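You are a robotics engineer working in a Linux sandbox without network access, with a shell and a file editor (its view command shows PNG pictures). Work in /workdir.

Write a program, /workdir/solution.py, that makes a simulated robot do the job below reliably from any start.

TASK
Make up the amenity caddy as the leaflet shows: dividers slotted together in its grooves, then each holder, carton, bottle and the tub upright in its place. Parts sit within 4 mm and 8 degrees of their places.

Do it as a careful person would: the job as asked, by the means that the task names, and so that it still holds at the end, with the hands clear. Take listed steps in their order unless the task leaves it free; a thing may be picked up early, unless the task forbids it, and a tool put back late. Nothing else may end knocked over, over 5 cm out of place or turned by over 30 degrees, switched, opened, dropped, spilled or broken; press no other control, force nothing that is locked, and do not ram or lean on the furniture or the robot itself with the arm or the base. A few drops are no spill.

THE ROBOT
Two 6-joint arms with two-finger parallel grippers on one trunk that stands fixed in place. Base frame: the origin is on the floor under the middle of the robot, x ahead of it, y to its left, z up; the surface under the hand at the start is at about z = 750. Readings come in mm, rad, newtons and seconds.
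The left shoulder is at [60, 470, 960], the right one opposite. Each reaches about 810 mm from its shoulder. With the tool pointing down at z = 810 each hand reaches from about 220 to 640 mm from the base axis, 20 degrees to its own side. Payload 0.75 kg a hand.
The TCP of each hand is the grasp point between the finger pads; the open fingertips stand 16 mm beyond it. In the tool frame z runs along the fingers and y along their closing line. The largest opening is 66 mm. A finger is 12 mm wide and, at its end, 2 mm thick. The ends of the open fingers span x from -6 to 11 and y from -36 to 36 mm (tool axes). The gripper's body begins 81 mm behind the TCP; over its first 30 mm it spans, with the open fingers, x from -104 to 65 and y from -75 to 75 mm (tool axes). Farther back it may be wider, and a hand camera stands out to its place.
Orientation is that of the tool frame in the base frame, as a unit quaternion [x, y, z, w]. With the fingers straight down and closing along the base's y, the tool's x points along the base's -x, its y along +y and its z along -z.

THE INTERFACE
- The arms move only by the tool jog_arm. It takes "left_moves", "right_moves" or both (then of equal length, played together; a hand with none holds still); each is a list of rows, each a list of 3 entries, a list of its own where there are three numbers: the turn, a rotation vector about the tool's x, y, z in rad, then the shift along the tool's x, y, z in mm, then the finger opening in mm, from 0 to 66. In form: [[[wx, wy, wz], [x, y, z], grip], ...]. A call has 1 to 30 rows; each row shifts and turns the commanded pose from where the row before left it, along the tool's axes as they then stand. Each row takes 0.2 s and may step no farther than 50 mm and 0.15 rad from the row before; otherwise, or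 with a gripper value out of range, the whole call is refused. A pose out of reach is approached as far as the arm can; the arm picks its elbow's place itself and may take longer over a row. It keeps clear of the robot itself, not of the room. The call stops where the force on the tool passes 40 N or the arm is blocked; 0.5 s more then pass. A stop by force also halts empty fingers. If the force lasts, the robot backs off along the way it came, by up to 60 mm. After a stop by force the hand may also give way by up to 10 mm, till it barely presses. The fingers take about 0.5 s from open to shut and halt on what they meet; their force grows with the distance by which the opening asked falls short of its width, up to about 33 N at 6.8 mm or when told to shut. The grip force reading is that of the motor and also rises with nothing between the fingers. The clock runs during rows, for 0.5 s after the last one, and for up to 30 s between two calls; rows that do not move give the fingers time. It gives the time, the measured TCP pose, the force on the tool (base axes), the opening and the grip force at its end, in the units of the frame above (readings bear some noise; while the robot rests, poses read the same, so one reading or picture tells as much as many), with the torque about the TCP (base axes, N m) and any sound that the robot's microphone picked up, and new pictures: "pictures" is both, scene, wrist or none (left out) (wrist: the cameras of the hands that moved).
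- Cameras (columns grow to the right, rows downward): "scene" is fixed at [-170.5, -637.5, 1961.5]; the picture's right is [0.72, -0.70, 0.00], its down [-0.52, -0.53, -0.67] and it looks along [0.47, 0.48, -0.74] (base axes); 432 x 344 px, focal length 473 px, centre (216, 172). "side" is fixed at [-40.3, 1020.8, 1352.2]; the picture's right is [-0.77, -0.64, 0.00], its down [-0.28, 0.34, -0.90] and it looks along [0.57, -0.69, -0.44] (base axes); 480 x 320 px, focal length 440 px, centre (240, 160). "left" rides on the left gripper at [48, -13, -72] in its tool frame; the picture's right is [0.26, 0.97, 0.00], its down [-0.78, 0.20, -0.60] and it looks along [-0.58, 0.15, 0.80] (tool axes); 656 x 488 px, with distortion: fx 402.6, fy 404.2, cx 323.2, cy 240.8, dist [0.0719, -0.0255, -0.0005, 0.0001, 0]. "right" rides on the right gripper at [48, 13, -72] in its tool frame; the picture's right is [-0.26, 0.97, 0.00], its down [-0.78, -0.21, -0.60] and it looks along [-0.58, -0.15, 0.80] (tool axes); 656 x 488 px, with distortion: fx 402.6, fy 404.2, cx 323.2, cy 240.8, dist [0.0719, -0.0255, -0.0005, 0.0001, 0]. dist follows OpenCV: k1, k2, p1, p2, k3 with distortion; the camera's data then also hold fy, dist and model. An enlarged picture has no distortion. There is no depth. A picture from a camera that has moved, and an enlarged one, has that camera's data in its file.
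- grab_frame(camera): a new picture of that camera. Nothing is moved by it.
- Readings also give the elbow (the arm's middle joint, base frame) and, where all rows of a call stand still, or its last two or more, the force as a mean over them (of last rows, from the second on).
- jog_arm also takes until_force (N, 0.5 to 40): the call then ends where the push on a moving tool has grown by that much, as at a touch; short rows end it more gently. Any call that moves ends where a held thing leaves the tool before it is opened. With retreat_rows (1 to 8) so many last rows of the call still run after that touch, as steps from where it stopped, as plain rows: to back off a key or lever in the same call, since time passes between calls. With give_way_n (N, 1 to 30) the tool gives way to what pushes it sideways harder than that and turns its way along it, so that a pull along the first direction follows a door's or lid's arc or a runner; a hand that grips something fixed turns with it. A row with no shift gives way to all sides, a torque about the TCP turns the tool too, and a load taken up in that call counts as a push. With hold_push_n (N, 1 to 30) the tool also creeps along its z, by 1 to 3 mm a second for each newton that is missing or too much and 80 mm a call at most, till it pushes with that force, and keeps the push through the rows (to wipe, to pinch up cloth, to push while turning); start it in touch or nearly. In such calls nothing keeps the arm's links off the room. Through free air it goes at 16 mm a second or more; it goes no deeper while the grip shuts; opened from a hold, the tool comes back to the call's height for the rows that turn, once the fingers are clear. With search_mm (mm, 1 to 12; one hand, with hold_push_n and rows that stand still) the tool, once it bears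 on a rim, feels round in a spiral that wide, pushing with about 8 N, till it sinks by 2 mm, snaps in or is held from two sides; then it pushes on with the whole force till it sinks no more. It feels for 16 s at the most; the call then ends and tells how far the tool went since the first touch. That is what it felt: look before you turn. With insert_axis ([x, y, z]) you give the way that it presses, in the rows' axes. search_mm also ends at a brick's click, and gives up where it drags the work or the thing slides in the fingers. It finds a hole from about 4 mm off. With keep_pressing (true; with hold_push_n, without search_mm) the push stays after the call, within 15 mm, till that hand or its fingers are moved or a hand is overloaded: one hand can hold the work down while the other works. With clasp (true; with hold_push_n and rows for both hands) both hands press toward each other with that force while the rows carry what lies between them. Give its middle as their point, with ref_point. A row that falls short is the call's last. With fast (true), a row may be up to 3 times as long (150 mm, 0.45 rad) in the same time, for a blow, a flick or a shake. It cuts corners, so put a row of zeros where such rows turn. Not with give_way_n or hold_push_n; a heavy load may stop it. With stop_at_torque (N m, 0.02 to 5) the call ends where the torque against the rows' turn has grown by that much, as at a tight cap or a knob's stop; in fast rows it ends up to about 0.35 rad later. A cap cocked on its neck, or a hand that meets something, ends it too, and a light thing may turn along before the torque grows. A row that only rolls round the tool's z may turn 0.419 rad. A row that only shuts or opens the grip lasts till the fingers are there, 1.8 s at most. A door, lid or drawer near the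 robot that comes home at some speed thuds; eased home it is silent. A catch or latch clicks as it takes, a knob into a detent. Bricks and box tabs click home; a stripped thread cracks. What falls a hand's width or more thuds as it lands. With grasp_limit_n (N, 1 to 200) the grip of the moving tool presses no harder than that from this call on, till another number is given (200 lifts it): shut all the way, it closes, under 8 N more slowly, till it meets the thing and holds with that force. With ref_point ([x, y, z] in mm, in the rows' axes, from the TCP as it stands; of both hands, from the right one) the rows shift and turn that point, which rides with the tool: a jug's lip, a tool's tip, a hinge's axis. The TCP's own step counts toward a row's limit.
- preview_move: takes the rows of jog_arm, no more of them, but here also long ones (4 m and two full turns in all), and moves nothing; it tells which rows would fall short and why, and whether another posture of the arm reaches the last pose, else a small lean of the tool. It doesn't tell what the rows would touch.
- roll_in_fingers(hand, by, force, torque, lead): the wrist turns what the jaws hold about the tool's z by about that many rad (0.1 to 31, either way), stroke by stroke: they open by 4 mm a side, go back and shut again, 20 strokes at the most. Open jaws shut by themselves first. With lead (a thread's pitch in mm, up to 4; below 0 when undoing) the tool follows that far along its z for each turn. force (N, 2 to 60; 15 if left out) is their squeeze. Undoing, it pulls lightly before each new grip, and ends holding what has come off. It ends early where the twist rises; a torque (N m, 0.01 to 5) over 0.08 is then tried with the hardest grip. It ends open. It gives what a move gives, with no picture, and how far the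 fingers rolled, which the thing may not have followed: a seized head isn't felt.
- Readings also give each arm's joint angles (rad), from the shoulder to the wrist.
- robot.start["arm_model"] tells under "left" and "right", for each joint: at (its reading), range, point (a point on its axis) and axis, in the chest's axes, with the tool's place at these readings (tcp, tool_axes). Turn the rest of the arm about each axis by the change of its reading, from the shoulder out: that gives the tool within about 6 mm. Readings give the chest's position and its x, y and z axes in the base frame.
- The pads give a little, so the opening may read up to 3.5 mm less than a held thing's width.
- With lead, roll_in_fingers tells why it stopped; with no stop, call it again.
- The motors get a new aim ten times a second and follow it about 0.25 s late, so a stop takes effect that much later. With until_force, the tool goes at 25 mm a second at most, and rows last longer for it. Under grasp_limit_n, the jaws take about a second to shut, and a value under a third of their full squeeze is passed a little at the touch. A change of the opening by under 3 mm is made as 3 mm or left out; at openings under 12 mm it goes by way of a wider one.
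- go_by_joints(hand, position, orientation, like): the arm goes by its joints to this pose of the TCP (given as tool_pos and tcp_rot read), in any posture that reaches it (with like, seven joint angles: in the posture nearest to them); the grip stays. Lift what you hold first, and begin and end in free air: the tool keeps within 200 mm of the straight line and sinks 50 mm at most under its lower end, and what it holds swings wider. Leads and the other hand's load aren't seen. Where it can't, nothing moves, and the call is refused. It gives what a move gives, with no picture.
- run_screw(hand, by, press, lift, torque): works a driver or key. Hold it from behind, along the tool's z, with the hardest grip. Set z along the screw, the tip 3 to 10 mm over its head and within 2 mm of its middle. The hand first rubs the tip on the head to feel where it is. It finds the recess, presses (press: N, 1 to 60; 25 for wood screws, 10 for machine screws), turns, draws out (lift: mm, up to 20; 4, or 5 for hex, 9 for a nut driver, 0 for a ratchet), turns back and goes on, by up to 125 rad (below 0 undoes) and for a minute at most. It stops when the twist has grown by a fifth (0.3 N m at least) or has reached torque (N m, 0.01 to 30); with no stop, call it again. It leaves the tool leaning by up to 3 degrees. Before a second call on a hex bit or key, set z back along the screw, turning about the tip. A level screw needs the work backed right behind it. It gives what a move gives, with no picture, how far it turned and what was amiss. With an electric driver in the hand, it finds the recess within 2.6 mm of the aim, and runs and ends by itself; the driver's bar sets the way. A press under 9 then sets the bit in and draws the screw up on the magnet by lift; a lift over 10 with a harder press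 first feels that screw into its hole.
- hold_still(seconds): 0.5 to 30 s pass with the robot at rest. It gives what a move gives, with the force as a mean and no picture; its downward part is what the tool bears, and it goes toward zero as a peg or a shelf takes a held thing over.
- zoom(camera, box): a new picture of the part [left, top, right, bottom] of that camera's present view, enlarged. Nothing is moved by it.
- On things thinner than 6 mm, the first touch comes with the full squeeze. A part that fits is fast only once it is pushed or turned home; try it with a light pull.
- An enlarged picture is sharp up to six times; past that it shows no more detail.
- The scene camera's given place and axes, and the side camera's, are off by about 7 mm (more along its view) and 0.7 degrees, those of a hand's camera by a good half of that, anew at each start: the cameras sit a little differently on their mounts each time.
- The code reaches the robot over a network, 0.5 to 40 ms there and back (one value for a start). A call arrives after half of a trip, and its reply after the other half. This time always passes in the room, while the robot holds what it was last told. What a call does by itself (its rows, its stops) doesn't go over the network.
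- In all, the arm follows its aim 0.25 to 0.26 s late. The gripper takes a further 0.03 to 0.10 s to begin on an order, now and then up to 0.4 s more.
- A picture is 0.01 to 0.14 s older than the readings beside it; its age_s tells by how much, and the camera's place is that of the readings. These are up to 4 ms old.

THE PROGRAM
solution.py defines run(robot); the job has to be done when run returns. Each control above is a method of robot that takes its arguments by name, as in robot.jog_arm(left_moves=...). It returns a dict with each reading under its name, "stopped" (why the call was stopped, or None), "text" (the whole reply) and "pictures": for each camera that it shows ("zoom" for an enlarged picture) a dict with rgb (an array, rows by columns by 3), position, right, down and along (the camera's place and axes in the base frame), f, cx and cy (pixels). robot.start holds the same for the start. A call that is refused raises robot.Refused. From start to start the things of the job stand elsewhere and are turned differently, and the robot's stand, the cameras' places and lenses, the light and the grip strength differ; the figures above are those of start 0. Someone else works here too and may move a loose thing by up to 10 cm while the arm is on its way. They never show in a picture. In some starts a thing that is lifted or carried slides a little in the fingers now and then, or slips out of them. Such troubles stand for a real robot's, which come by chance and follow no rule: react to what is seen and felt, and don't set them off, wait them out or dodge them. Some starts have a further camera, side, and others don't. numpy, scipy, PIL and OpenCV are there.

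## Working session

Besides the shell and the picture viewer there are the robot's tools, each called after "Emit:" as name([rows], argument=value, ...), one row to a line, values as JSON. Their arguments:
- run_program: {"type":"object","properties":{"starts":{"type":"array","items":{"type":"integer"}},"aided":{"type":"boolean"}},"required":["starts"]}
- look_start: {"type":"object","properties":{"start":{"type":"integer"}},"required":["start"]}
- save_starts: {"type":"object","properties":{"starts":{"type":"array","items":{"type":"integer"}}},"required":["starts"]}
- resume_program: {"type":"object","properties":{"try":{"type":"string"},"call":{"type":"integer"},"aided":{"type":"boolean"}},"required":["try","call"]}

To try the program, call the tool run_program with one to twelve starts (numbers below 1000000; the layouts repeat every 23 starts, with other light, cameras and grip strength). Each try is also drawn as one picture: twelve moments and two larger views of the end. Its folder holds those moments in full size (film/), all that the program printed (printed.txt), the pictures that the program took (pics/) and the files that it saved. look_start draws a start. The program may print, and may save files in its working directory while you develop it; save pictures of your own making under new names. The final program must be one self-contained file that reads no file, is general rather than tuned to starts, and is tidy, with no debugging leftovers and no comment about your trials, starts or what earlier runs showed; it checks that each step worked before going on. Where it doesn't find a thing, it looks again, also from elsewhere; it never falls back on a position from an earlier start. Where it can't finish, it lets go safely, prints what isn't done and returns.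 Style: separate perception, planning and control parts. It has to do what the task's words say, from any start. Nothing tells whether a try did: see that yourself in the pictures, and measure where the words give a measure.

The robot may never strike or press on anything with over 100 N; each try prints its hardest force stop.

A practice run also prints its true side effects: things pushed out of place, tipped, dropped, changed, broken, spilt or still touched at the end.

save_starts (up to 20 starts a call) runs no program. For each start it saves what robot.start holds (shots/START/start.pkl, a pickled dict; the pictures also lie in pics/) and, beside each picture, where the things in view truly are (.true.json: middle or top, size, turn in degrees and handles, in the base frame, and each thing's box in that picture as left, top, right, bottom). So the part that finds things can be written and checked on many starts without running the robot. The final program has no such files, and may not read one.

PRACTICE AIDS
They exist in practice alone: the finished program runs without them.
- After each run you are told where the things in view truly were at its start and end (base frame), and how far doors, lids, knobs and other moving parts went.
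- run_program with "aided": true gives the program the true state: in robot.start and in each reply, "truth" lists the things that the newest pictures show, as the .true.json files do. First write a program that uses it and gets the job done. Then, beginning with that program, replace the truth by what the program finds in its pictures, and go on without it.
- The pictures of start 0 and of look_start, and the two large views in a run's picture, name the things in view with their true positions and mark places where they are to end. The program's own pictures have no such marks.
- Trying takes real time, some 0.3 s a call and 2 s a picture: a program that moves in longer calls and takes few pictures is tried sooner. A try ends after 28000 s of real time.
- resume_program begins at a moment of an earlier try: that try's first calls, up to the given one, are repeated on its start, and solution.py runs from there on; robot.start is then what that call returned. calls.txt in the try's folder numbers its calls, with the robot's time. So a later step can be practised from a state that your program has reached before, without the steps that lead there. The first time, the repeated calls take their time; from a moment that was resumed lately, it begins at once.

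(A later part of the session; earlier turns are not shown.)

```bash
cd /workdir; cat src/d_belief.py
```

```text
# ======================================================================================
# Perception, part 2: what all pictures tell together
# ======================================================================================

ARM_BIAS, ARM_SWAY, CAMERA_MOUNT = spread(2.5 * DEG, 6), spread(0.7 * DEG, 2.5), spread(0.35 * DEG, 4)
SWAY_LENGTH = 300.0
STANDING = spread(np.array([0.2, 0.2, 4]) * DEG, (7, 7, 0.3))
NUDGED = spread(np.array([0.3, 0.3, 1.5]) * DEG, (2, 2, 0.5))
SLID = spread(2 * DEG, 2.5)
GOOD_FIT, ENOUGH_EDGES = 0.55, 14


class Belief:
    """A Kalman filter over the things' poses, the cameras' mounts and the errors of the arms' readings.

    Each pose is kept in the frame of its parent: the base (None), a hand or another thing. An
    arm's error is a fixed bias plus a sway that changes as the arm moves.
    """

    def __init__(self, readings, cameras):
        keys = [(hand, kind) for hand in HANDS for kind in ('bias', 'sway', 'camera')] + list(THINGS)
        self.slots = {key: slice(6 * index, 6 * index + 6) for index, key in enumerate(keys)}
        self.covariance = np.zeros((6 * len(keys), 6 * len(keys)))
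        self.poses, self.parents, self.errors, self.facing = {}, {}, {}, {}
        self.readings, self.swayed_at = dict(readings), dict(readings)
        self.openings = dict.fromkeys(HANDS, WIDEST)
        for hand in HANDS:
            self.put((hand, 'camera'), inverse(readings[hand]) @ cameras[hand], CAMERA_MOUNT, hand)
            for kind, doubt in (('bias', ARM_BIAS), ('sway', ARM_SWAY)):
                self.errors[hand, kind] = np.zeros(6)
                self.loosen((hand, kind), doubt)

    def put(self, key, pose, doubt, parent=None):
        self.poses[key], self.parents[key] = pose, parent
        self.covariance[self.slots[key]] = self.covariance[:, self.slots[key]] = 0
        self.loosen(key, doubt)

    def forget(self, name):
        self.poses.pop(name, None)
        self.facing.pop(name, None)

    def loosen(self, key, doubt):
        self.covariance[self.slots[key], self.slots[key]] += doubt

    def sway(self, hand):
        """Let an arm's error change by as much as the way since its last picture allows."""
        moved = twist_between(self.swayed_at[hand], self.readings[hand])
        kept = np.exp(-(moved[3:] @ moved[3:] + 400 ** 2 * moved[:3] @ moved[:3]) / SWAY_LENGTH ** 2)
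        slot = self.slots[hand, 'sway']
        self.errors[hand, 'sway'] *= kept
        self.covariance[slot] *= kept
        self.covariance[:, slot] *= kept
        self.loosen((hand, 'sway'), ARM_SWAY * (1 - kept ** 2) + spread(0.05 * DEG, 0.15))
        self.swayed_at[hand] = self.readings[hand]

    def error(self, hand):
        return self.errors[hand, 'bias'] + self.errors[hand, 'sway']

    def as_read(self, hand, tool):
        """The reading at which the tool truly has this pose."""
        return nudged(tool, -self.error(hand))

    def pose(self, key):
        """Where a hand's tool, a camera or a thing is in the base frame."""
        if key in HANDS:
            return nudged(self.readings[key], self.error(key))
        return self.poses[key] if self.parents[key] is None else self.pose(self.parents[key]) @ self.poses[key]

    def slopes(self, key):
        """How that pose's twist follows from the filter's state."""
        slopes = np.zeros((6, len(self.covariance)))
        if key in HANDS:
            slopes[:, self.slots[key, 'bias']] = slopes[:, self.slots[key, 'sway']] = np.eye(6)
        elif self.parents[key] is None:
            slopes[:, self.slots[key]] = np.eye(6)
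        else:
            parent = self.pose(self.parents[key])
            slopes = lever(self.pose(key)[:3, 3] - parent[:3, 3]) @ self.slopes(self.parents[key])
            slopes[:, self.slots[key]] = np.kron(np.eye(2), parent[:3, :3])
        return slopes

    def slopes_from(self, key, observer):
        return self.slopes(key) - lever(self.pose(key)[:3, 3] - self.pose(observer)[:3, 3]) @ self.slopes(observer)

    def doubt_from(self, key, observer):
        slopes = self.slopes_from(key, observer)
        return slopes @ self.covariance @ slopes.T

    def known(self):
        return [name for name in THINGS if name in self.poses]

    def load(self, hand):
        return next((name for name in self.known() if self.parents[name] == hand), None)

    def body(self, key):
        if key in HANDS:
            return Body(fingertips_shape(self.openings[key]), 'black', self.pose(key), 0)
        return Body(*THINGS[key], self.pose(key), 0)

    def bodies(self, but=()):
        return [self.body(name) for name in self.known() if name not in but]

    def veil(self, hand, tool=None):
        """A gripper as something that hides things."""
        pose = self.pose(hand) if tool is None else tool
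        return Body(gripper_shape(round(self.openings[hand])), 'black', pose, 2)

    def surroundings(self, name):
        return [] if name in HANDS else self.bodies(but=[name]) + [self.veil(hand) for hand in HANDS]

    def in_view(self, view, hand):
        """The known things whose middles lie well inside a picture and near enough to be measured."""
        view.pose = self.pose((hand, 'camera'))
        middles = {name: carry(self.pose(name), THINGS[name][0].centre) for name in self.known()}
        return [name for name, middle in middles.items()
                if view.shows(view.project(middle), 25) and 0 < (middle - view.eye) @ view.pose[:3, 2] < 600]

    def sight(self, view, hand, key, slack, turned=False):
        view.pose, body = self.pose((hand, 'camera')), self.body(key)
        body = body._replace(pose=body.pose @ upright((0, 0, 0), np.pi * turned))
        return locate(view, [body], self.surroundings(key), self.doubt_from(key, (hand, 'camera')) + slack)

    def absorb(self, hand, key, sighting, slack):
        """Correct everything by a sighting. One that the filter can't explain means that the thing has moved."""
        information = sighting.information * 4 * min(1, 25 / sighting.count)
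        slopes = self.slopes_from(key, (hand, 'camera'))
        for moved in (False, True):
            weight = np.linalg.solve(np.eye(6) + information @ slopes @ self.covariance @ slopes.T, information)
            if moved or key in HANDS or sighting.twist @ weight @ sighting.twist < 30:
                break
            self.loosen(key, 4 * slack)
        gain = self.covariance @ slopes.T @ weight
        change = gain @ sighting.twist
        self.covariance -= gain @ slopes @ self.covariance
        self.covariance = (self.covariance + self.covariance.T) / 2
        for other, slot in self.slots.items():
            if other in self.errors:
                self.errors[other] += change[slot]
            elif other in self.poses:
                self.poses[other] = nudged(self.poses[other], change[slot])

    def observe(self, view, hand, key):
        """Look for a known thing near its place: True if it is there, False if not, None if the view can't tell."""
        slack = np.zeros((6, 6)) if key in HANDS else NUDGED if self.parents[key] is None else SLID
        if key not in HANDS:
            self.loosen(key, slack / 400)
        sighting = self.sight(view, hand, key, slack)
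        if sighting is None or sighting.count < ENOUGH_EDGES:
            return None
        if sighting.quality < (0.75 if key in HANDS else GOOD_FIT):
            return False
        self.absorb(hand, key, sighting, slack)
        return True

    def weigh_facing(self, view, hand, name):
        """Gather evidence on which way round a nearly symmetric thing stands, and turn it if that says so."""
        fits = [self.sight(view, hand, name, spread(0.1 * DEG, 0.3), turned) for turned in (False, True)]
        if None not in fits:
            evidence = self.facing.get(name, 0) + (fits[0].quality - fits[1].quality) * fits[0].count
            if evidence < 0:
                self.poses[name] = self.poses[name] @ upright((0, 0, 0), np.pi)
            self.facing[name] = abs(evidence)

    def floor_at(self, place):
        """The height of what a thing at this place stands on."""
        for name in TRAYS:
            if name in self.poses and (np.abs(carry(inverse(self.pose(name)), place))[:2] < THINGS[name][0].extent[:2]).all():
                return TABLE + TRAY_FLOOR
        return TABLE

    def search(self, view, hand, name):
        """Look for a thing all over a picture. True if it is found."""
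        shape, paint = THINGS[name]
        view.pose = self.pose((hand, 'camera'))
        floor = TABLE + TRAY_FLOOR * (name in PARTS)
        veils = [self.veil(hand) for hand in HANDS] + (self.bodies(but=TRAYS) if name in TRAYS else [])
        others = self.bodies(but=[name] + (TRAYS if name in PARTS else PARTS))
        places = [pose for pose in likely_places(view, shape, paint, floor, veils) if not overlaps(shape, pose, others)]
        doubt = STANDING * (1 if name in PARTS else 3)
        best, best_pose = None, None
        for place in places:
            if name in PARTS and all(tray in self.poses for tray in TRAYS):
                place[2, 3] = self.floor_at(place[:3, 3])
            for yaw in (0, np.pi)[:1 + (shape.period > np.pi)]:
                self.put(name, place @ upright((0, 0, 0), yaw), doubt)
                sighting = self.sight(view, hand, name, NUDGED)
                if sighting and sighting.count >= 2 * ENOUGH_EDGES and (not best or sighting.quality > best.quality):
                    best, best_pose = sighting, self.poses[name]
            if best and best.quality > 0.75:
                break
        self.forget(name)
        if not best or best.quality < GOOD_FIT + 0.05 * (name not in TRAYS):
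            return False
        self.put(name, best_pose, STANDING + spread((0, 0, 30 * DEG * (shape.period > 0)), (200, 200, 0)))
        self.absorb(hand, name, best, NUDGED)
        if shape.period > np.pi:
            self.weigh_facing(view, hand, name)
        return True


def overlaps(shape, pose, bodies):
    """Whether a thing at this pose would share its room with one of the bodies."""
    probes = carry(pose, shape.centre + np.outer([-0.3, 0, 0.3], X * shape.size[0]))
    return any(body.shape.distance(carry(inverse(body.pose), probes)).min() < 4 for body in bodies)
```

```bash
cd /workdir; cat src/e_planning.py
```

```text
# ======================================================================================
# Planning: where parts belong, how to hold them, where to look from and which way to go
# ======================================================================================

BACK_ROW, FRONT_ROW, COLUMNS = 20.25, -29.75, (-73.75, 14.5, 88.25)


def in_caddy(x, y, yaw=0.0):
    return 'caddy', upright((x, y, CADDY_FLOOR), yaw)


def in_holder(name, bore):
    return name, upright((BORES[bore], 0, BORE_FLOOR))


# The leaflet's steps. Each names its parts, what they sit in and their poses there.
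LEAFLET = [
    {'long divider': in_caddy(0, LONG_GROOVE)},
    {'first short divider': in_caddy(SHORT_GROOVES[0], 0, 90 * DEG),
     'second short divider': in_caddy(SHORT_GROOVES[1], 0, 90 * DEG)},
    {'first holder': in_caddy(COLUMNS[0], BACK_ROW), 'second holder': in_caddy(COLUMNS[1], BACK_ROW)},
    {'tub': in_caddy(COLUMNS[2], BACK_ROW)},
    {'soap': in_caddy(COLUMNS[2], FRONT_ROW), 'shower cap': in_caddy(COLUMNS[1], FRONT_ROW),
     'dental kit': in_caddy(COLUMNS[0], FRONT_ROW)},
    {'shampoo': in_holder('first holder', 0), 'conditioner': in_holder('first holder', 1),
     'shower gel': in_holder('second holder', 0), 'lotion': in_holder('second holder', 1)},
]
PLACES = {name: place for step in LEAFLET for name, place in step.items()}
DIVIDERS = [*LEAFLET[0], *LEAFLET[1]]

# shape: the fingertips' depths below its top and their offsets along it, the best first
PINCHES = {
    LONG_DIVIDER: ((16,), (0, 14, -14, 30, -50)),
    SHORT_DIVIDER: ((16, 12), (12, 18, 25, 32, -30, -37)),
    HOLDER: ((13,), (0, -10, 10)),
    TUB: ((24, 18, 12), (0,)),
    LARGE_CARTON: ((20, 15, 11), (0, -12, 12)),
    SMALL_CARTON: ((20, 15, 11), (0, -7, 7)),
    BOTTLE: ((32, 26), (0,)),
}
LEANS = np.array([0, 10, -10, 20, -20, 30, -30, 40, -40]) * DEG
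PLATFORM = Body(box_shape(500, 1400, 83), 'black', upright((-80, 0, TABLE)), 0)
GRIPPER_BALLS = np.array([(0, 0, -8, 40), (0, -40, -58, 34), (0, 40, -58, 34), (0, -48, -95, 38), (0, 48, -95, 38),
                          (48, 0, -88, 34), (-70, 0, -116, 50), (0, 0, -150, 50), (0, 0, -200, 50)], float)

Grasp = namedtuple('Grasp', 'hand hold width depth opening')
Setting = namedtuple('Setting', 'seat short opening')


def strain(hand, reading):
    """How awkward a pose is for an arm: 0 where it is easy, inf where the arm can't take it."""
    span = np.linalg.norm(stretch(hand, reading))
    if not 240 < span < 590:
        return np.inf
    forearm, wrist, roll = np.abs(joints_for(hand, reading)[3:])
    if forearm > 1.7 or not 0.3 < wrist < 2.05 or roll > 2.7:
        return np.inf
    return (max(span - 520, 0) / 35) ** 2 + max(roll - 1.8, 0) * (1 + 8 * max(wrist - 1.5, 0)) + 2 * max(0.6 - wrist, 0)


def arm_balls(hand, tool):
    """Balls (x, y, z, radius) that cover an arm from its elbow on."""
    elbow, wrist, _ = arm_links(hand, joints_for(hand, tool))
    return np.r_[np.c_[carry(tool, GRIPPER_BALLS[:, :3]), GRIPPER_BALLS[:, 3]],
                 np.c_[np.linspace(elbow, wrist, 6), np.full(6, 45)]]


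def gap_between(balls, others):
    return (np.linalg.norm(balls[:, None, :3] - others[:, :3], axis=2) - balls[:, 3:] - others[:, 3]).min()


@functools.lru_cache(None)
def outline(shape):
    return np.r_[edge_points(shape, 1000 * Z, 2.5)[0], shape.corners]


class Room:
    """The table and the bodies that a gripper has to keep clear of."""

    FAR = 30.0

    def __init__(self, bodies):
        self.bodies = bodies + [PLATFORM]
        self.points = np.concatenate([carry(body.pose, outline(body.shape)) for body in self.bodies])

    def clearance(self, tool, opening):
        gripper = gripper_shape(round(opening))
        local, corners = carry(inverse(tool), self.points), carry(tool, gripper.corners)
        local = local[(np.abs(local - gripper.centre) < gripper.extent + self.FAR).all(1)]
        gaps = [gripper.distance(local).min(initial=self.FAR), corners[:, 2].min() - TABLE]
        for body in self.bodies:
            local = carry(inverse(body.pose), corners)
            if (np.abs(local - body.shape.centre) < body.shape.extent + self.FAR).all(1).any():
                gaps.append(body.shape.distance(local).min())
        return min(gaps)

    def height_along(self, start, end, width):
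        """How high things stand within that width of a way."""
        way, points = (end - start)[:2], self.points[:, :2] - start[:2]
        share = np.clip(points @ way / (way @ way + 1e-6), 0, 1)
        near = np.linalg.norm(points - np.outer(share, way), axis=1) < width
        return self.points[near & (self.points[:, 0] > PLATFORM_EDGE + 1), 2].max(initial=TABLE + 45)


def turns_of(shape):
    """The turns about its own upright axis that leave a thing as it was."""
    return [upright((0, 0, 0), yaw) for yaw in np.arange(0, 2 * np.pi - 0.01, shape.period or 15 * DEG)]


def pinch(tips, heading, lean):
    """The tool's pose with the middle of its fingertips at this point."""
    rotation = tool_rotation(heading, lean)
    return frame(rotation, tips - rotation @ FINGERTIP)


def holds_of(shape):
    """Ways to hold a thing from above: the tool's pose in its frame, the width, the depth and how poor a way it is."""
    depths, offsets = PINCHES[shape]
    length, width, height = shape.size
    sides = [(0.0, width)] + [(np.pi, width)] * (shape.period > np.pi)
    sides += [(np.pi / 2, length)] if width < length < WIDEST - 10 else []
    for (heading, across), depth, offset, lean in itertools.product(sides, depths, offsets, LEANS):
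        tips = spin(Z * heading)[:, 0] * offset if across == length else X * offset
        poor = (lean / 0.45) ** 2 + 0.1 * (depths[0] - depth) + 0.04 * (abs(offset) - abs(offsets[0]))
        yield pinch(tips + Z * (height - depth), heading, lean), across, depth, poor


def best_turn(belief, hand, room, poses, hold, width, rise, needed, wanted):
    """Of a thing's equal poses the one that suits a hold best: its cost, its index and the fingers' clearance."""
    tools = [pose @ hold for pose in poses]
    strains = [max(strain(hand, belief.as_read(hand, shifted(tool, Z * z))) for z in (0, rise)) for tool in tools]
    strains = [value + 0.05 * abs(joints_for(hand, tool)[5]) for value, tool in zip(strains, tools)]
    best = np.inf, 0, 0
    for index in np.argsort(strains):
        if strains[index] >= best[0]:
            break
        clearance = room.clearance(tools[index], width)
        if clearance >= needed:
            best = min(best, (strains[index] + 6 * (max(wanted - clearance, 0) / wanted) ** 2, index, clearance))
    return best


def plan_setting(belief, hand, name, hold, width, room):
    """How to set a part into its place with this hold, and the cost of it.

    Where the fingers have no room to follow it all the way down, they let it slide the last bit.
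    """
    parent, seat = PLACES[name]
    seats = [seat @ turn for turn in turns_of(THINGS[name][0])]
    for short in (0,) if name in DIVIDERS else (0, 8, 16):
        poses = [shifted(belief.pose(parent) @ seat, Z * (short + 3)) for seat in seats]
        cost, index, clearance = best_turn(belief, hand, room, poses, hold, width, 80 - short, 2.5, 9)
        if np.isfinite(cost):
            break
    return cost + short / 2, Setting(seats[index], short, min(width + np.clip(clearance, 6, 12), WIDEST))


def plan_grasp(belief, name):
    """The hand and the hold that serve best both to pick a part up and to set it in. None if there is none."""
    shape, pose = THINGS[name][0], belief.pose(name)
    room, turns = Room(belief.bodies(but=[name])), turns_of(shape)
    best, best_cost = None, np.inf
    for hold, width, depth, poor in sorted(holds_of(shape), key=lambda way: way[3]):
        for hand in HANDS:
            if poor >= best_cost:
                return best
            cost, index, clearance = best_turn(belief, hand, room, [pose @ t for t in turns], hold, width, 110, 4.5, 14)
            if poor + cost < best_cost:
                cost += plan_setting(belief, hand, name, hold, width, room)[0]
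            if poor + cost < best_cost:
                opening = min(width + np.clip(clearance, 10, 24), WIDEST)
                best, best_cost = Grasp(hand, turns[index] @ hold, width, depth, opening), poor + cost
    return best


def plan_haul(belief, goal):
    """A grasp on the wall that leads when the empty caddy is dragged to a goal. None if there is none."""
    pose, room = belief.pose('caddy'), Room(belief.bodies(but=['caddy']))
    way = (goal[:3, 3] - pose[:3, 3]) @ pose[:3, :3]
    axis, depth = np.abs(way[:2]).argmax(), 22
    tips = np.eye(3)[axis] * np.sign(way[axis]) * (CADDY_SIZE[axis] - CADDY_WALL) / 2 + Z * (CADDY_SIZE[2] - depth)
    best, best_cost = None, np.inf
    for hand, turn, lean in itertools.product(HANDS, (0, np.pi), LEANS):
        hold = pinch(tips, turn + np.pi / 2 * (axis == 0), lean)
        tools = [shifted(place @ hold, Z * z) for place in (pose, goal) for z in (0, 70)]
        cost = (lean / 0.45) ** 2 + max(strain(hand, belief.as_read(hand, tool)) for tool in tools)
        if cost < best_cost and min(room.clearance(tool, 36) for tool in tools) > 5:
            best, best_cost = Grasp(hand, hold, CADDY_WALL, depth, 34.0), cost
    return best


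def plan_shove(belief, goal):
    """A hand, and its tool's pose in the caddy's frame with the open fingertips just short of the trailing wall."""
    pose, room = belief.pose('caddy'), Room(belief.bodies(but=['caddy']))
    way = (goal[:3, 3] - pose[:3, 3]) @ pose[:3, :3]
    axis = np.abs(way[:2]).argmax()
    ahead = np.eye(3)[axis] * np.sign(way[axis])
    best, best_cost = None, np.inf
    for hand, lean in itertools.product(HANDS, np.array([12, 20, 30, 40]) * DEG):
        reach = 5 + 20 * np.tan(max(21 * DEG - lean, 0))
        hold = pinch(Z * (CADDY_SIZE[2] - 20) - ahead * (CADDY_SIZE[axis] / 2 + reach), np.arctan2(ahead[1], ahead[0]), lean)
        tools = [shifted(pose @ hold, pose[:3, :3] @ ahead * -12), goal @ hold]
        cost = ((lean - 20 * DEG) / 0.3) ** 2 + max(strain(hand, belief.as_read(hand, shifted(tool, Z * z)))
                                                    for tool in tools for z in (0, 50))
        if cost < best_cost and min(room.clearance(tool, WIDEST) for tool in (tools[0], pose @ hold)) > 4:
            best, best_cost = (hand, hold), cost
    return best


def route(belief, hand, goal):
    """Tool poses that lead straight up, across above everything and straight down to a goal."""
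    start, load = belief.pose(hand), belief.load(hand)
    corners = gripper_shape(round(WIDEST)).corners
    width = 70.0
    if load:
        held = carry(belief.poses[load], THINGS[load][0].corners)
        corners, width = np.r_[corners, held], max(width, np.linalg.norm(held[:, :2], axis=1).max() + 25)
    level = Room(belief.bodies(but=[load])).height_along(start[:3, 3], goal[:3, 3], width) + 25
    return [shifted(tool, Z * max(level - carry(tool, corners)[:, 2].min(), 0)) for tool in (start, goal)] + [goal]


def passage(hand, start, goal, pace):
    """Joint angles, row by row, for a straight way that begins and ends gently; pace is in mm a row."""
    first, last = joints_for(hand, start), joints_for(hand, goal)
    length = max(np.linalg.norm(goal[:3, 3] - start[:3, 3]), 180 * np.abs(last - first)[3:].max())
    count = int(1.5 * length / pace) + 1
    path = []
    for share in (1 - np.cos(np.arange(1, count + 1) * np.pi / count)) / 2:
        rotation = tool_at(hand, first + share * (last - first))[:3, :3]
        path.append(joints_for(hand, frame(rotation, start[:3, 3] + share * (goal[:3, 3] - start[:3, 3]))))
    return path


def swept_balls(hand, tools):
    """Balls that cover an arm on its way through these tool poses."""
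    ways = [joints for start, goal in zip(tools, tools[1:]) for joints in passage(hand, start, goal, 90)]
    return np.concatenate([arm_balls(hand, tool) for tool in [tools[0]] + [tool_at(hand, j) for j in ways]])


def viewpoints(belief, hand, target, distances, headings, leans, through):
    """Reachable tool poses, with their strain, whose camera sees the target past this point of the tool."""
    ray = unit(through - CAMERA_PLACES[hand])
    for distance, heading, lean in itertools.product(distances, headings, leans):
        rotation = tool_rotation(heading, lean)
        tool = frame(rotation, target - rotation @ (CAMERA_PLACES[hand] + distance * ray))
        cost = strain(hand, belief.as_read(hand, tool))
        if np.isfinite(cost):
            yield tool, cost


def clear_way(belief, hand, tool, room, busy):
    """Whether a hand can go to this pose without coming near the things or the balls of the other arm."""
    return (gap_between(arm_balls(hand, tool), busy) > 20 and room.clearance(tool, WIDEST) >= Room.FAR
            and gap_between(swept_balls(hand, [belief.pose(hand)] + route(belief, hand, tool)),
                            arm_balls(other_hand(hand), belief.pose(other_hand(hand)))) > 5)


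def plan_overview(belief, hand, target, distance, heading=0.0, lean=0.0):
    """A pose from which the camera has a spot between its open fingers, about from that side. None if there is none."""
    room, busy = Room(belief.bodies()), arm_balls(other_hand(hand), belief.pose(other_hand(hand)))
    options = [(cost + np.linalg.norm(turn_of(tool[:3, :3] @ tool_rotation(heading, lean).T)) * 4, tool)
               for tool, cost in viewpoints(belief, hand, target, [distance], heading + np.arange(-6, 7) * 15 * DEG,
                                            LEANS[:7], np.array([-4.0, 0, 16]))]
    options.sort(key=lambda option: option[0])
    return next((tool for _, tool in options if clear_way(belief, hand, tool, room, busy)), None)


def relative_doubt(view, bodies, veils, pivot):
    """The covariance that one picture leaves between the first two bodies."""
    doubt = np.zeros((6, 6))
    for index in (0, 1):
        edges = trace(view, bodies[index], bodies[:index] + bodies[index + 1:] + veils, pivot)
        information = (edges.slopes.T * edges.weights) @ edges.slopes * min(1, 25 / (edges.weights.sum() + 1e-6))
        doubt += np.linalg.inv(information + np.linalg.inv(spread(5 * DEG, 10)))
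    return doubt


def plan_watch(belief, views, hand, name, entering):
    """Where the other hand's camera adds most to this hand's own while its load, at that pose, goes in."""
    watcher, parent, (shape, paint) = other_hand(hand), PLACES[name][0], THINGS[name]
    tool, foot = entering @ inverse(belief.poses[name]), entering[:3, 3]
    bodies = [Body(shape, paint, entering, 0), belief.body(parent)] + belief.bodies(but=[name, parent] + TRAYS)

    def knowledge(who, pose):
        views[who].pose = pose @ belief.poses[who, 'camera']
        return np.linalg.inv(relative_doubt(views[who], bodies, [belief.veil(hand, tool), belief.veil(who, pose)], foot))

    room, own = Room(belief.bodies(but=[name])), knowledge(hand, tool)
    busy = swept_balls(hand, [belief.pose(hand)] + route(belief, hand, tool) + [shifted(tool, -40 * Z)])
    busy = np.r_[busy, np.c_[carry(entering, shape.corners[::3]), np.full(len(shape.corners[::3]), 10)]]
    weights = np.array([20, 20, shape.size[0] / 2 * (shape.period > 0), 1, 1, 0.5]) ** 2
    options = [(cost + 4 * np.sqrt(weights @ np.diag(np.linalg.inv(own + knowledge(watcher, pose)))) ** 0.5 * 10, pose)
               for pose, cost in viewpoints(belief, watcher, foot, (210, 260, 320), np.arange(-9, 10) * 20 * DEG,
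                                            np.array([10, 30]) * DEG, np.array([6.0, 0, 16]))
               if cost < 3 and gap_between(arm_balls(watcher, pose), busy) > 20]
    options.sort(key=lambda option: option[0])
    return next((pose for _, pose in options if clear_way(belief, watcher, pose, room, busy)), None)
```

```bash
cd /workdir; cat src/f_control.py src/g_job.py
```

```text
# ======================================================================================
# Control: moving soft arms to exact poses
# ======================================================================================

JOINT_PLAY, TREMOR = np.array([3.0, 18.0, 8.0, 3.0, 5.0, 3.0]) / 1000, 0.002
ROW_LIMIT, LONGEST_SHIFT, LONGEST_TURN = 30, 48.0, 0.145
BRISK, GENTLE = 40.0, 10.0


class Arm:
    """One arm as the motors see it.

    Friction holds each joint until its aim is some way ahead. The middle and the half width
    of that dead band are learnt from every free move, and aims are set ahead accordingly.
    """

    def __init__(self, hand, reply):
        self.hand = hand
        self.read(reply)
        self.aim, self.grip = self.pose, WIDEST
        self.band = np.c_[np.zeros(6), JOINT_PLAY]
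        self.doubt = np.array([np.diag([play, 0.3 * play]) ** 2 for play in JOINT_PLAY])
        self.way = np.zeros(6)

    def read(self, reply):
        rotation = Rotation.from_quat(reply[self.hand + '_tcp_rot']).as_matrix()
        self.pose = frame(rotation, reply[self.hand + '_tool_pos'])
        self.joints = joints_for(self.hand, self.pose)
        self.opening = float(reply[self.hand + '_opening'])

    def rows_along(self, path):
        """Rows that lead the joints along a path of joint angles, one row or more for each."""
        rows, before = [], self.joints
        for joints in path:
            step, before = joints - before, joints
            self.way = np.where(np.abs(step) > 1e-4, np.sign(step), 0)
            rows += self.rows_to(tool_at(self.hand, joints + self.band[:, 0] + self.way * self.band[:, 1]))
        return rows

    def rows_to(self, aim):
        turn, shift = turn_of(self.aim[:3, :3].T @ aim[:3, :3]), aim[:3, 3] - self.aim[:3, 3]
        count = int(max(np.linalg.norm(turn) / LONGEST_TURN, np.linalg.norm(shift) / LONGEST_SHIFT)) + 1
        rows = [[(turn / count).tolist(), (shift @ self.aim[:3, :3] @ spin(turn * index / count) / count).tolist(),
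                 self.grip] for index in range(count)]
        self.aim = aim
        return rows

    def still_rows(self, count):
        return [[[0.0] * 3, [0.0] * 3, self.grip]] * count

    def learn(self, travel):
        """After a free move of so many rad, the joints that moved rest at one end of their dead bands."""
        lag = joints_for(self.hand, self.aim) - self.joints
        for joint in np.flatnonzero(self.way):
            drift = JOINT_PLAY[joint] * min(travel + 0.03, 0.6)
            doubt = self.doubt[joint] + np.diag([drift, 0.3 * drift]) ** 2
            end = np.array([1.0, self.way[joint]])
            gain = doubt @ end / (end @ doubt @ end + TREMOR ** 2)
            self.band[joint] += gain * (lag[joint] - end @ self.band[joint])
            self.doubt[joint] = doubt - np.outer(gain, end @ doubt)
        self.band[:, 1] = np.clip(self.band[:, 1], 0.3 * JOINT_PLAY, 2.5 * JOINT_PLAY)

    def lose_aim(self):
        """A call that was cut short leaves the aim near the tool, but it isn't told where."""
        self.aim, self.way = tool_at(self.hand, self.joints + self.band[:, 0]), np.zeros(6)
        self.doubt[:, 0, 0] += JOINT_PLAY ** 2


class Rig:
    """The robot as the job uses it: moves to true poses, grips, and looks that keep the belief up to date."""

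    def __init__(self, robot):
        self.robot, pictures = robot, robot.start['pictures']
        self.arms = {hand: Arm(hand, robot.start) for hand in HANDS}
        self.gains = {hand: white_balance(pictures[hand]['rgb']) for hand in HANDS}
        self.views = {hand: View(pictures[hand], self.gains[hand]) for hand in HANDS}
        self.belief = Belief({hand: self.arms[hand].pose for hand in HANDS},
                             {hand: self.views[hand].pose for hand in HANDS})
        self.mounts = {hand: self.belief.poses[hand, 'camera'] for hand in HANDS}
        self.calibrations = dict.fromkeys(HANDS, 0)

    def note(self, reply):
        for hand, arm in self.arms.items():
            arm.read(reply)
            self.belief.readings[hand], self.belief.openings[hand] = arm.pose, round(2 * arm.opening) / 2

    def send(self, rows, **options):
        """Play each hand's rows. False if the robot stopped them."""
        count = max(map(len, rows.values())) + 1
        rows = {hand: moves + self.arms[hand].still_rows(count - len(moves)) for hand, moves in rows.items()}
        for first in range(0, count, ROW_LIMIT):
            moves = {hand + '_moves': moves[first:first + ROW_LIMIT] for hand, moves in rows.items()}
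            reply = self.robot.jog_arm(**moves, **options)
            self.note(reply)
            if reply['stopped']:
                for hand in rows:
                    self.arms[hand].lose_aim()
                return False
        return True

    def move(self, routes, pace=BRISK, free=True):
        """Lead each hand through its tool poses. free tells that nothing should be in touch at the end."""
        rows, before = {}, {hand: self.arms[hand].joints for hand in routes}
        for hand, tools in routes.items():
            poses = [self.arms[hand].pose] + [self.belief.as_read(hand, tool) for tool in tools]
            rows[hand] = self.arms[hand].rows_along(
                [joints for start, goal in zip(poses, poses[1:]) for joints in passage(hand, start, goal, pace)])
        done = self.send(rows)
        for hand in routes if done and free else ():
            self.arms[hand].learn(np.abs(self.arms[hand].joints - before[hand]).max())
        return done

    def travel(self, goals):
        """Take hands to their goals over the top of everything."""
        return not goals or self.move({hand: route(self.belief, hand, goal) for hand, goal in goals.items()})

    def miss(self, hand, tool):
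        return self.belief.pose(hand)[:3, 3] - tool[:3, 3]

    def settle(self, hand, tool, tolerance, tries=3):
        """Go to a pose nearby and correct until the tool rests within the tolerance of it."""
        for _ in range(tries):
            if np.linalg.norm(self.miss(hand, tool) * (1, 1, 0.5)) < tolerance:
                return True
            self.move({hand: [tool]}, GENTLE)
        return np.linalg.norm(self.miss(hand, tool) * (1, 1, 0.5)) < tolerance

    def drag(self, hand, tool):
        """Move something heavy along the table, making up for how far the soft arm lags."""
        self.move({hand: [tool]}, 1.5 * GENTLE, free=False)
        lag = self.miss(hand, tool) * (1, 1, 0)
        self.move({hand: [shifted(tool, -unit(lag) * min(np.linalg.norm(lag), 15))]}, GENTLE, free=False)
        self.relax(hand)

    def relax(self, hand):
        """Stop pushing on whatever the hand touches."""
        self.send({hand: self.arms[hand].rows_along([self.arms[hand].joints])})

    def grip(self, hand, opening):
        """Open or shut the fingers; gives the opening that they come to."""
        arm = self.arms[hand]
        arm.grip = float(opening)
        self.send({hand: arm.still_rows(1)})
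        return arm.opening

    def look(self, hand, first=()):
        """Take a picture and check the things in it. Gives for each whether it is where it was thought to be."""
        belief = self.belief
        view = self.views[hand] = View(self.robot.grab_frame(camera=hand)['pictures'][hand], self.gains[hand])
        belief.readings[hand] = view.pose @ inverse(self.mounts[hand])
        belief.sway(hand)
        if self.calibrations[hand] < 4 and belief.openings[hand] > WIDEST - 3:
            self.calibrations[hand] += bool(belief.observe(view, hand, hand))
        names = [*first] + [name for name in belief.in_view(view, hand) if name not in first]
        return {name: belief.observe(view, hand, name) for name in names}


# ======================================================================================
# The job
# ======================================================================================

FITTINGS = [name for step in LEAFLET[:3] for name in step]
STOCK = {'left': ['fittings tray'] + FITTINGS,
         'right': ['toiletries tray'] + [name for name in PARTS if name not in FITTINGS]}
SIDES = {'left': 1, 'right': -1}
RESTS = {hand: frame(tool_rotation(-20 * DEG * side), (330, 330 * side, 980)) for hand, side in SIDES.items()}


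class Stuck(Exception):
    """The job can't go on."""


class Job:
    def __init__(self, robot):
        self.rig = Rig(robot)
        self.belief = self.rig.belief
        self.last_seen, self.done = {}, []

    # ---- finding things

    def inspect(self, hand, spot, distance, wanted=(), heading=0.0, lean=0.0):
        """Look at a spot of the table from above, and search the picture for wanted things that aren't known."""
        tool = plan_overview(self.belief, hand, np.array([*spot[:2], TABLE + 30]), distance, heading, lean)
        if tool is None:
            return {}
        self.rig.arms[hand].grip = WIDEST
        self.rig.travel({hand: tool})
        seen, belief = self.rig.look(hand), self.belief
        for name in wanted:
            if seen.get(name) is False:
                belief.forget(name)
        for name in wanted:
            if name not in belief.poses:
                seen[name] = belief.search(self.rig.views[hand], hand, name)
            elif seen.get(name) and name in belief.facing:
                belief.weigh_facing(self.rig.views[hand], hand, name)
            if seen.get(name):
                self.last_seen[name] = belief.pose(name)[:3, 3]
        return seen

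    def survey(self):
        """Find the caddy, the trays and all parts."""
        self.rig.move({hand: [RESTS[hand]] for hand in HANDS})
        for hand, side in SIDES.items():
            self.inspect(hand, (500, 40 + 290 * side), 520, STOCK[hand])
            found = [self.last_seen[name] for name in STOCK[hand] if name in self.last_seen]
            if found:
                self.inspect(hand, np.mean(found, axis=0), 400, STOCK[hand])
            self.inspect(hand, self.last_seen.get('caddy', (520, 40)), 400, ['caddy'], -30 * DEG * side, 10 * DEG)
            self.rig.travel({hand: RESTS[hand]})
        missing = [name for name in THINGS if name not in self.belief.poses]
        if missing:
            raise Stuck('did not find ' + ', '.join(missing))

    # ---- taking hold

    def take_hold(self, name, grasp):
        """Close a hand on a thing, after looking at it on the way down. True if the fingers have it."""
        rig, belief, hand = self.rig, self.belief, grasp.hand

        def over(height):
            return shifted(belief.pose(name) @ grasp.hold, Z * height)

        planned = belief.pose(name)
        rig.arms[hand].grip = WIDEST
        rig.travel({hand: over(grasp.depth + 50)})
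        if not rig.look(hand, [name])[name] or np.linalg.norm(belief.pose(name)[:3, 3] - planned[:3, 3]) > 8:
            return False
        rig.arms[hand].grip = grasp.opening
        rig.move({hand: [over(grasp.depth + 8)]}, 2 * GENTLE)
        if rig.look(hand, [name])[name] is False:
            return False
        rig.settle(hand, over(grasp.depth + 6), 1.2)
        rig.move({hand: [over(0)]}, GENTLE, free=False)
        if np.linalg.norm(rig.miss(hand, over(0))) > 6:
            return False
        rig.settle(hand, over(0), 1.2, 2)
        held = inverse(belief.pose(hand)) @ belief.pose(name)
        if not grasp.width - 4.5 < rig.grip(hand, 0) < grasp.width + 2:
            rig.grip(hand, grasp.opening)
            return False
        if name in PARTS:
            held = shifted(inverse(grasp.hold), (held - inverse(grasp.hold))[:3, 3] * (1, 0, 1))
            belief.put(name, held, spread(1.5 * DEG, 1.5), hand)
        return True

    def rise(self, hand, height, pace=2 * GENTLE):
        self.rig.move({hand: [shifted(self.belief.pose(hand), Z * height)]}, pace)

    # ---- moving the caddy

    def haul(self, place):
        """Drag the empty caddy by its leading wall to a place, squaring it up on the way."""
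        rig, belief = self.rig, self.belief
        pose = belief.pose('caddy')
        goal = upright((*place, TABLE), yaw_of(pose) - wrapped(yaw_of(pose), np.pi / 2))
        grasp = plan_haul(belief, goal)
        if grasp is None:
            raise Stuck('no hand reaches the caddy')
        hand = grasp.hand
        if self.take_hold('caddy', grasp):
            rig.drag(hand, goal @ grasp.hold)
            end = belief.pose(hand) @ inverse(grasp.hold)
            belief.put('caddy', upright((*end[:2, 3], TABLE), yaw_of(end)), STANDING)
            rig.grip(hand, grasp.opening)
        self.rise(hand, 50)
        self.inspect(hand, belief.pose('caddy')[:3, 3], 330, ['caddy'], -50 * DEG * SIDES[hand])
        rig.travel({hand: RESTS[hand]})

    def draw_caddy_near(self):
        """Bring the caddy in front of the trays and between the arms, where both reach all of it."""
        belief = self.belief
        front = min(carry(belief.pose(name), THINGS[name][0].corners)[:, 0].min() for name in TRAYS)
        near = min(front - CADDY_SIZE[1] / 2 - 14, 310)
        for _ in range(5):
            x, y = belief.pose('caddy')[:2, 3]
            if x > near + 8:
                self.haul((near - 2, y))
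            elif abs(y) > 30:
                self.haul((min(x, near - 2), 0))
            else:
                return
        raise Stuck('could not draw the caddy near')

    def shove(self, goal):
        """Slide the full caddy toward a goal with the open fingertips, by a hand's width at most."""
        rig, belief = self.rig, self.belief
        way = goal[:3, 3] - belief.pose('caddy')[:3, 3]
        goal = shifted(goal, -unit(way) * max(np.linalg.norm(way) - 130, 0))
        plan = plan_shove(belief, goal)
        if plan is None:
            raise Stuck('no hand can push the caddy back')
        hand, hold = plan

        def ready():
            return shifted(belief.pose('caddy') @ hold, -12 * unit(way))

        if np.linalg.norm(rig.miss(hand, ready())) > 30:
            rig.travel({who: RESTS[who] for who in HANDS if np.linalg.norm(rig.miss(who, RESTS[who])) > 30})
            rig.arms[hand].grip = WIDEST
            rig.travel({hand: shifted(ready(), 50 * Z)})
            if not rig.look(hand, ['caddy'])['caddy']:
                self.inspect(hand, belief.pose('caddy')[:3, 3], 380, ['caddy'], -40 * DEG * SIDES[hand])
                return
        rig.move({hand: [ready()]}, 1.5 * GENTLE)
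        rig.drag(hand, goal @ hold)
        end = belief.pose(hand) @ inverse(hold)
        belief.put('caddy', upright((*end[:2, 3], TABLE), yaw_of(end)), STANDING)
        rig.move({hand: [ready()]}, GENTLE)
        rig.look(hand, ['caddy'])

    def return_caddy(self, home):
        """Push the caddy sideways into its lane between the trays, then back to where it stood."""
        for _ in range(10):
            pose = self.belief.pose('caddy')
            x, y = pose[:2, 3]
            square = yaw_of(pose) - wrapped(yaw_of(pose), np.pi / 2)
            if np.linalg.norm(pose[:2, 3] - home[:2]) < 28:
                return
            aside = abs(y - home[1]) > 20 and x < 340
            self.shove(upright((x if aside else home[0] - 12, home[1], TABLE), square))
        raise Stuck('could not push the caddy back')

    # ---- filling the caddy

    def fetch(self, name):
        """Pick a part up. Gives the grasp."""
        rig, belief = self.rig, self.belief
        for _ in range(4):
            grasp = plan_grasp(belief, name) if name in belief.poses else None
            if grasp and self.take_hold(name, grasp):
                self.rise(grasp.hand, 25, GENTLE)
                if rig.arms[grasp.hand].opening > grasp.width - 4.5:
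                    return grasp
            hand = grasp.hand if grasp else HANDS[name in STOCK['right']]
            self.inspect(hand, self.last_seen[name], 400, [n for n in STOCK[hand] if n not in self.done])
        raise Stuck('could not pick up the ' + name)

    def watch(self, hand, name):
        parent = PLACES[name][0]
        return [self.rig.look(who, dict.fromkeys(['caddy', parent, name])) for who in (other_hand(hand), hand)]

    def set_in(self, name, grasp):
        rig, belief, hand, parent = self.rig, self.belief, grasp.hand, PLACES[name][0]
        setting = plan_setting(belief, hand, name, grasp.hold, grasp.width, Room(belief.bodies(but=[name])))[1]
        mouth = THINGS[parent][0].size[2] - setting.seat[2, 3]

        def above(height):
            return shifted(belief.pose(parent) @ setting.seat, Z * height)

        def tool(height, aside=np.zeros(3)):
            return shifted(above(height), aside) @ inverse(belief.poses[name])

        def height():
            return belief.pose(name)[2, 3] - above(0)[2, 3]

        viewpoint = plan_watch(belief, rig.views, hand, name, above(mouth + 4))
        ways = {hand: route(belief, hand, tool(mouth))[:2]}
        if viewpoint is not None:
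            rig.travel({other_hand(hand): viewpoint})
        rig.move(ways)
        self.watch(hand, name)
        rig.move({hand: [tool(height()), tool(mouth + 5)]}, 1.5 * GENTLE)
        self.watch(hand, name)
        self.enter(hand, name, tool, height, mouth)
        for _ in range(8):
            if height() < setting.short + 1.5:
                break
            rig.move({hand: [tool(max(height() - 14, setting.short - 3))]}, GENTLE / 2, free=False)
        rig.relax(hand)
        self.watch(hand, name)
        rig.grip(hand, max(setting.opening, 14))
        belief.put(name, PLACES[name][1], spread(0.7 * DEG, 1), parent)
        self.rise(hand, grasp.depth + 30)
        self.watch(hand, name)

    def enter(self, hand, name, tool, height, mouth):
        rig = self.rig
        for attempt in range(12):
            rig.settle(hand, tool(mouth + 2.5), 0.5)
            rig.move({hand: [tool(mouth - 6)]}, GENTLE / 2, free=False)
            if height() < mouth - 3:
                return
            rig.move({hand: [tool(mouth + 3)]}, GENTLE)
            if attempt % 2:
                self.belief.loosen(name, SLID / 16)
                self.watch(hand, name)
        raise Stuck('the ' + name + ' does not go in')

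    def fill(self):
        for step in LEAFLET:
            for name in step:
                grasp = self.fetch(name)
                self.set_in(name, grasp)
                self.done.append(name)


def run(robot):
    job = Job(robot)
    try:
        job.survey()
        home = job.belief.pose('caddy')[:3, 3]
        job.draw_caddy_near()
        job.fill()
        job.return_caddy(home)
        job.rig.travel(RESTS)
    except Stuck as trouble:
        print('Not done:', trouble)
```

```bash
cd /workdir; cat dev/log.py dev/sum.py dev/seg.sh dev/rep.py build.sh; cat tmp/p1.py; ls runs | tail -20
```

```text
# ---------------- dev logging ----------------
import pickle, time, copy, traceback, sys
np.set_printoptions(precision=1, suppress=True, linewidth=200)
LOG=[]; TXT=[]; ST=dict(call=0,t=0,pic=0,last=[],F={})
def say(*a): TXT.append(f"[{ST['call']} {ST['t']:.0f}s] "+' '.join(str(x) for x in a))
class Spy:
    def __init__(s,robot): s._r=robot; s.start=robot.start; s.Refused=robot.Refused
    def __getattr__(s,k):
        f=getattr(s._r,k)
        def g(**kw):
            r=f(**kw); ST['call']+=1; ST['t']=r.get('time_s',ST['t']); ST['reply']=r
            if r.get('stopped'): say('STOPPED',r['stopped'])
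            if r.get('pictures'): ST['pic']+=1
            x=[l for l in r['text'].split('\n') if l and not l.startswith(('time_s','left_','right_','chest','left joints allow','right joints allow'))]
            if x and k!='grab_frame': say('TEXT',' | '.join(x)[:300])
            LOG.append(('call',ST['call'],k,kw,{a:b for a,b in r.items() if a not in('pictures','text')}))
            return r
        return g
def wrap(cls,name,before=None,after=None):
    f=getattr(cls,name)
    def g(self,*a,**k):
        if before: before(self,*a,**k)
        r=f(self,*a,**k)
        if after: after(self,r,*a,**k)
        return r
    setattr(cls,name,g)
def short(n): return n if n in HANDS else ''.join(w[:2] for w in n.split()) if ' ' in n else n[:5]
def snap(b):
    c=copy.copy(b); d={k:copy.deepcopy(v) for k,v in c.__dict__.items()}; d['covariance']=d['covariance'].astype('f4'); return d
def _sight(b,r,view,hand,key,*a,**k): ST['sight']=r
wrap(Belief,'sight',after=_sight)
def _obs(b,r,view,hand,key):
    s=ST['sight']; ST['last'].append(f"{short(key)}{'+' if r else '?' if r is None else '!'}"+(f"{s.quality*100:.0f}/{s.count:.0f}" if s else '')+(f"~{np.linalg.norm(s.twist[3:]):.0f}" if r and np.linalg.norm(s.twist[3:])>2 else ''))
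wrap(Belief,'observe',after=_obs)
def _lk0(rig,hand,*a): ST['last']=[]; ST['pre']=snap(rig.belief)
def _lk(rig,r,hand,*a):
    say('look',hand[0],' '.join(ST['last'])); LOG.append(('look',ST['call'],hand,ST['pre'],snap(rig.belief),rig.gains[hand]))
wrap(Rig,'look',_lk0,_lk)
def _se(b,r,view,hand,name):
    say('search',short(name),r,*((b.pose(name)[:3,3],f"{yaw_of(b.pose(name))/DEG:.0f}",f"f{b.facing.get(name,0):.0f}") if r else ()))
wrap(Belief,'search',after=_se)
def _mv(rig,r,routes,pace=0,free=True):
    for h,t in routes.items():
        m=twist_between(t[-1],rig.belief.pose(h))
        say(' mv',h[0],t[-1][:3,3],'miss',m[3:],m[:3]/DEG,'F',np.array(ST['reply'][h+'_force']),'' if free else 'C')
wrap(Rig,'move',after=_mv)
wrap(Rig,'grip',after=lambda rig,r,h,o: say(' grip',h[0],o,'->',r,ST['reply'][h+'_grasp_force']))
def rel(b,name):
    par,seat=PLACES[name]; p=inverse(b.pose(par)@seat)@b.pose(name); per=THINGS[name][0].period
    z=p[:3,2]; d=b.doubt_from(name,par)
    return f"{p[:3,3]} tilt {np.array([-z[1],z[0]])/DEG} yaw {wrapped(yaw_of(p),per)/DEG if per else 0:.2f} sd {np.sqrt(np.diag(d)[3:]).round(2).tolist()}"
wrap(Job,'watch',after=lambda j,r,h,n: say('  rel',short(n),rel(j.belief,n)))
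for _n in [k for k,v in Job.__dict__.items() if callable(v) and k not in('__init__','watch','rise')]:
    wrap(Job,_n,(lambda n: lambda j,*a,**k: say('##',n,*[x for x in a if isinstance(x,(str,tuple)) and not hasattr(x,'_fields')]))(_n))
_run=run
def run(robot):
    t=time.time()
    try: _run(Spy(robot))
    except BaseException: say(traceback.format_exc()); print(traceback.format_exc()[-1500:])
    print(f"calls {ST['call']} pics {ST['pic']} sim {ST['t']:.0f}s real {time.time()-t:.0f}s cpu {time.process_time():.0f}s")
    open('log.txt','w').write('\n'.join(TXT)+'\n'); pickle.dump(LOG,open('log.pkl','wb'))
# per-part summary of logs: sum.py RUN
import sys,glob,re
for f in sorted(glob.glob(f'/workdir/runs/{sys.argv[1]}_*/log.txt'),key=lambda f:int(re.findall(r'start(\d+)',f)[0])):
    L=open(f).read().split('\n'); out=[]; cur=None
    for l in L:
        m=re.match(r'\[(\d+) (\d+)s\] (.*)',l)
        if not m: continue
        c,t,x=m.groups()
        if x.startswith('## fetch'): cur=dict(n=''.join(w[:2] for w in x.split()[2:]) if len(x.split())>3 else x.split()[2][:5],c=c,t=int(t),hold=0,press=0,e=0,flag=''); out.append(cur)
        elif x.startswith('## return_caddy'): cur=dict(n='ret',c=c,t=int(t),hold=0,press=0,e=0,flag=''); out.append(cur)
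        elif cur:
            if x.startswith('## take_hold'): cur['hold']+=1
            if x.endswith(' C') and cur['e']: cur['press']+=1
            if x.startswith('## enter'): cur['e']=1
            if x.startswith(('STOPPED','TEXT')): cur['flag']+=x[0]
    print(f.split('/')[-2][4:],' '.join(f"{p['n']}@{p['c']}:{'h%d'%p['hold'] if p['hold']>1 else ''}c{p['press']}{p['flag'][:3]}" for p in out),t+'s')
#!/bin/bash
# seg.sh run from to
awk -v a=$2 -v b=$3 '{c=substr($1,2)+0; if(c>=a&&c<=b) print}' /workdir/runs/$1/log.txt | sed -E 's/ [a-z]+\?[0-9\/]*//g; s/ [0-9]+s\]/]/; s/  +/ /g; s/\[ /[/g' | cut -c1-${4:-170}
# replay helpers: looks(run) -> list of (call,hand,pre,post,gains); view(run,look)
import sys; sys.path.insert(0,'/workdir/dev')
from dbg import *
import os,copy
def load(run): return pickle.load(open(f'/workdir/runs/{run}/log.pkl','rb'))
def looks(run):
    L=[l for l in load(run) if l[0]=='look']
    files=sorted(f for f in glob.glob(f'/workdir/runs/{run}/pics/*.png') if not os.path.basename(f).startswith('000'))
    return {l[1]:(l,f) for l,f in zip(L,files)}
def belief_of(d):
    b=Belief.__new__(Belief); b.__dict__.update(copy.deepcopy(d)); b.covariance=b.covariance.astype(float); return b
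def view_of(item,post=True):
    l,f=item; j=json.load(open(f[:-4]+'.json')); j['rgb']=cv2.imread(f)[...,::-1]
    if 'dist' not in j: j['dist']=[0.0719,-0.0255,-0.0005,0.0001,0]
    v=View(j,l[5]); b=belief_of(l[4 if post else 3]); 
    if not post: b.readings=dict(l[4]['readings'])
    v.pose=b.pose((l[2],'camera')); return v,b,l[2]
if __name__=='__main__':
    # rep.py run call [call...]  -> tmp/a.jpg with overlays ; call may be N or N:x0,y0,x1,y1 ; suffix r = raw
    ims=[]; run=None
    for a in sys.argv[1:]:
        if '_' in a: run=a; LL=looks(run); continue
        c,_,box=a.partition(':'); raw=c.endswith('r'); c=int(c.rstrip('r'))
        v,b,h=view_of(LL[c]); sc=1
        if box: box=list(map(int,box.split(','))); sc=656/(box[2]-box[0])
        im=overlay(v,[] if raw else b.bodies()+[b.veil(x) for x in HANDS],scale=sc)
        if box: im=im[int(box[1]*sc):int(box[1]*sc)+488,int(box[0]*sc):int(box[0]*sc)+656]; im=cv2.copyMakeBorder(im,0,488-im.shape[0],0,656-im.shape[1],cv2.BORDER_CONSTANT)
        im=np.ascontiguousarray(im); cv2.putText(im,f'{run[4:]} {c} {h}',(5,20),0,.6,(255,255,255),2); ims.append(im)
    cv2.imwrite('/workdir/tmp/a.jpg',mont(ims,2 if len(ims)<5 else 3),[1,88])
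#!/bin/bash
# no args: only dev/sol.py ; "final": solution.py = sol ; files: solution.py = sol + files
cd /workdir; cat src/[a-z]_*.py > dev/sol.py
if [ "$1" = final ]; then cp dev/sol.py solution.py; elif [ -n "$1" ]; then cat dev/sol.py "$@" > solution.py; fi
import sys; sys.path.insert(0,'dev')
from dbg import *
def descr(hand,tool):
    z=tool[:3,2]; h=-tool[:3,0]
    head=np.arctan2(-tool[0,1],tool[1,1]); lean=np.arcsin(z[:2]@[np.cos(head),np.sin(head)])
    return f"h{head/DEG:.0f} l{lean/DEG:.0f} s{np.linalg.norm(stretch(hand,tool)):.0f}"
def belief_for(s):
    r=pickle.load(open(f'shots/{s}/start.pkl','rb')); P=layout(s)
    V={h:View(r['pictures'][h],np.ones(3,np.float32)) for h in HANDS}
    B=Belief({h:toolpose(r,h) for h in HANDS},{h:V[h].pose for h in HANDS})
    for n,p in P.items(): B.put(n,p,STANDING)
    return B,V,P
if __name__=='__main__':
  for s in map(int,sys.argv[1:]):
    B,V,P=belief_for(s)
    c=P['caddy'].copy(); c[0,3]=min(320,P['fittings tray'][0,3]-115-70); c[1,3]*=abs(c[1,3])<30; B.poses['caddy']=c
    print('==',s)
    for step in LEAFLET:
        for n in step:
            t=time.time(); g=plan_grasp(B,n); t1=time.time()-t
            if g is None: print(n,'NONE'); B.put(n,PLACES[n][1],STANDING,PLACES[n][0]); continue
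            room=Room(B.bodies(but=[n])); cost,st=plan_setting(B,g.hand,n,g.hold,g.width,room)
            pick=B.pose(n)@g.hold; goal=B.pose(PLACES[n][0])@st.seat; place=goal@g.hold
            B.readings[g.hand]=shifted(pick,Z*100); B.put(n,inverse(g.hold),STANDING,g.hand); B.openings[g.hand]=g.width
            t=time.time(); w=plan_watch(B,V,g.hand,n,shifted(goal,Z*(40 if PLACES[n][0]=='caddy' else 48))); t2=time.time()-t
            o=other_hand(g.hand)
            if w is not None: B.readings[o]=w
            print(f"{n[:12]:12} {g.hand[0]} w{g.width:.0f} d{g.depth} o{g.opening:.0f} pick {descr(g.hand,pick)} c{room.clearance(pick,g.width):.0f} | set {descr(g.hand,place)} c{room.clearance(shifted(place,Z*st.short),g.width):.0f} sh{st.short} k{cost:.0f} | watch",w is not None and descr(o,w)+f" d{np.linalg.norm((w@B.poses[o,'camera'])[:3,3]-goal[:3,3]-Z*40):.0f}",f"{t1:.1f}s {t2:.1f}s")
            B.readings[g.hand]=frame(tool_rotation(0),(350,300*(1 if g.hand=='left' else -1),950)); B.openings[g.hand]=66
            B.put(n,PLACES[n][1],STANDING,PLACES[n][0])
004_start0
005_start0
006_start0
006_start10
006_start21
006_start3
007_start0
008_start0
008_start21
008_start3
009_start0
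010_start0
010_start19
010_start3
011_start0
012_start0
013_start0
013_start19
013_start3
013_start9
```

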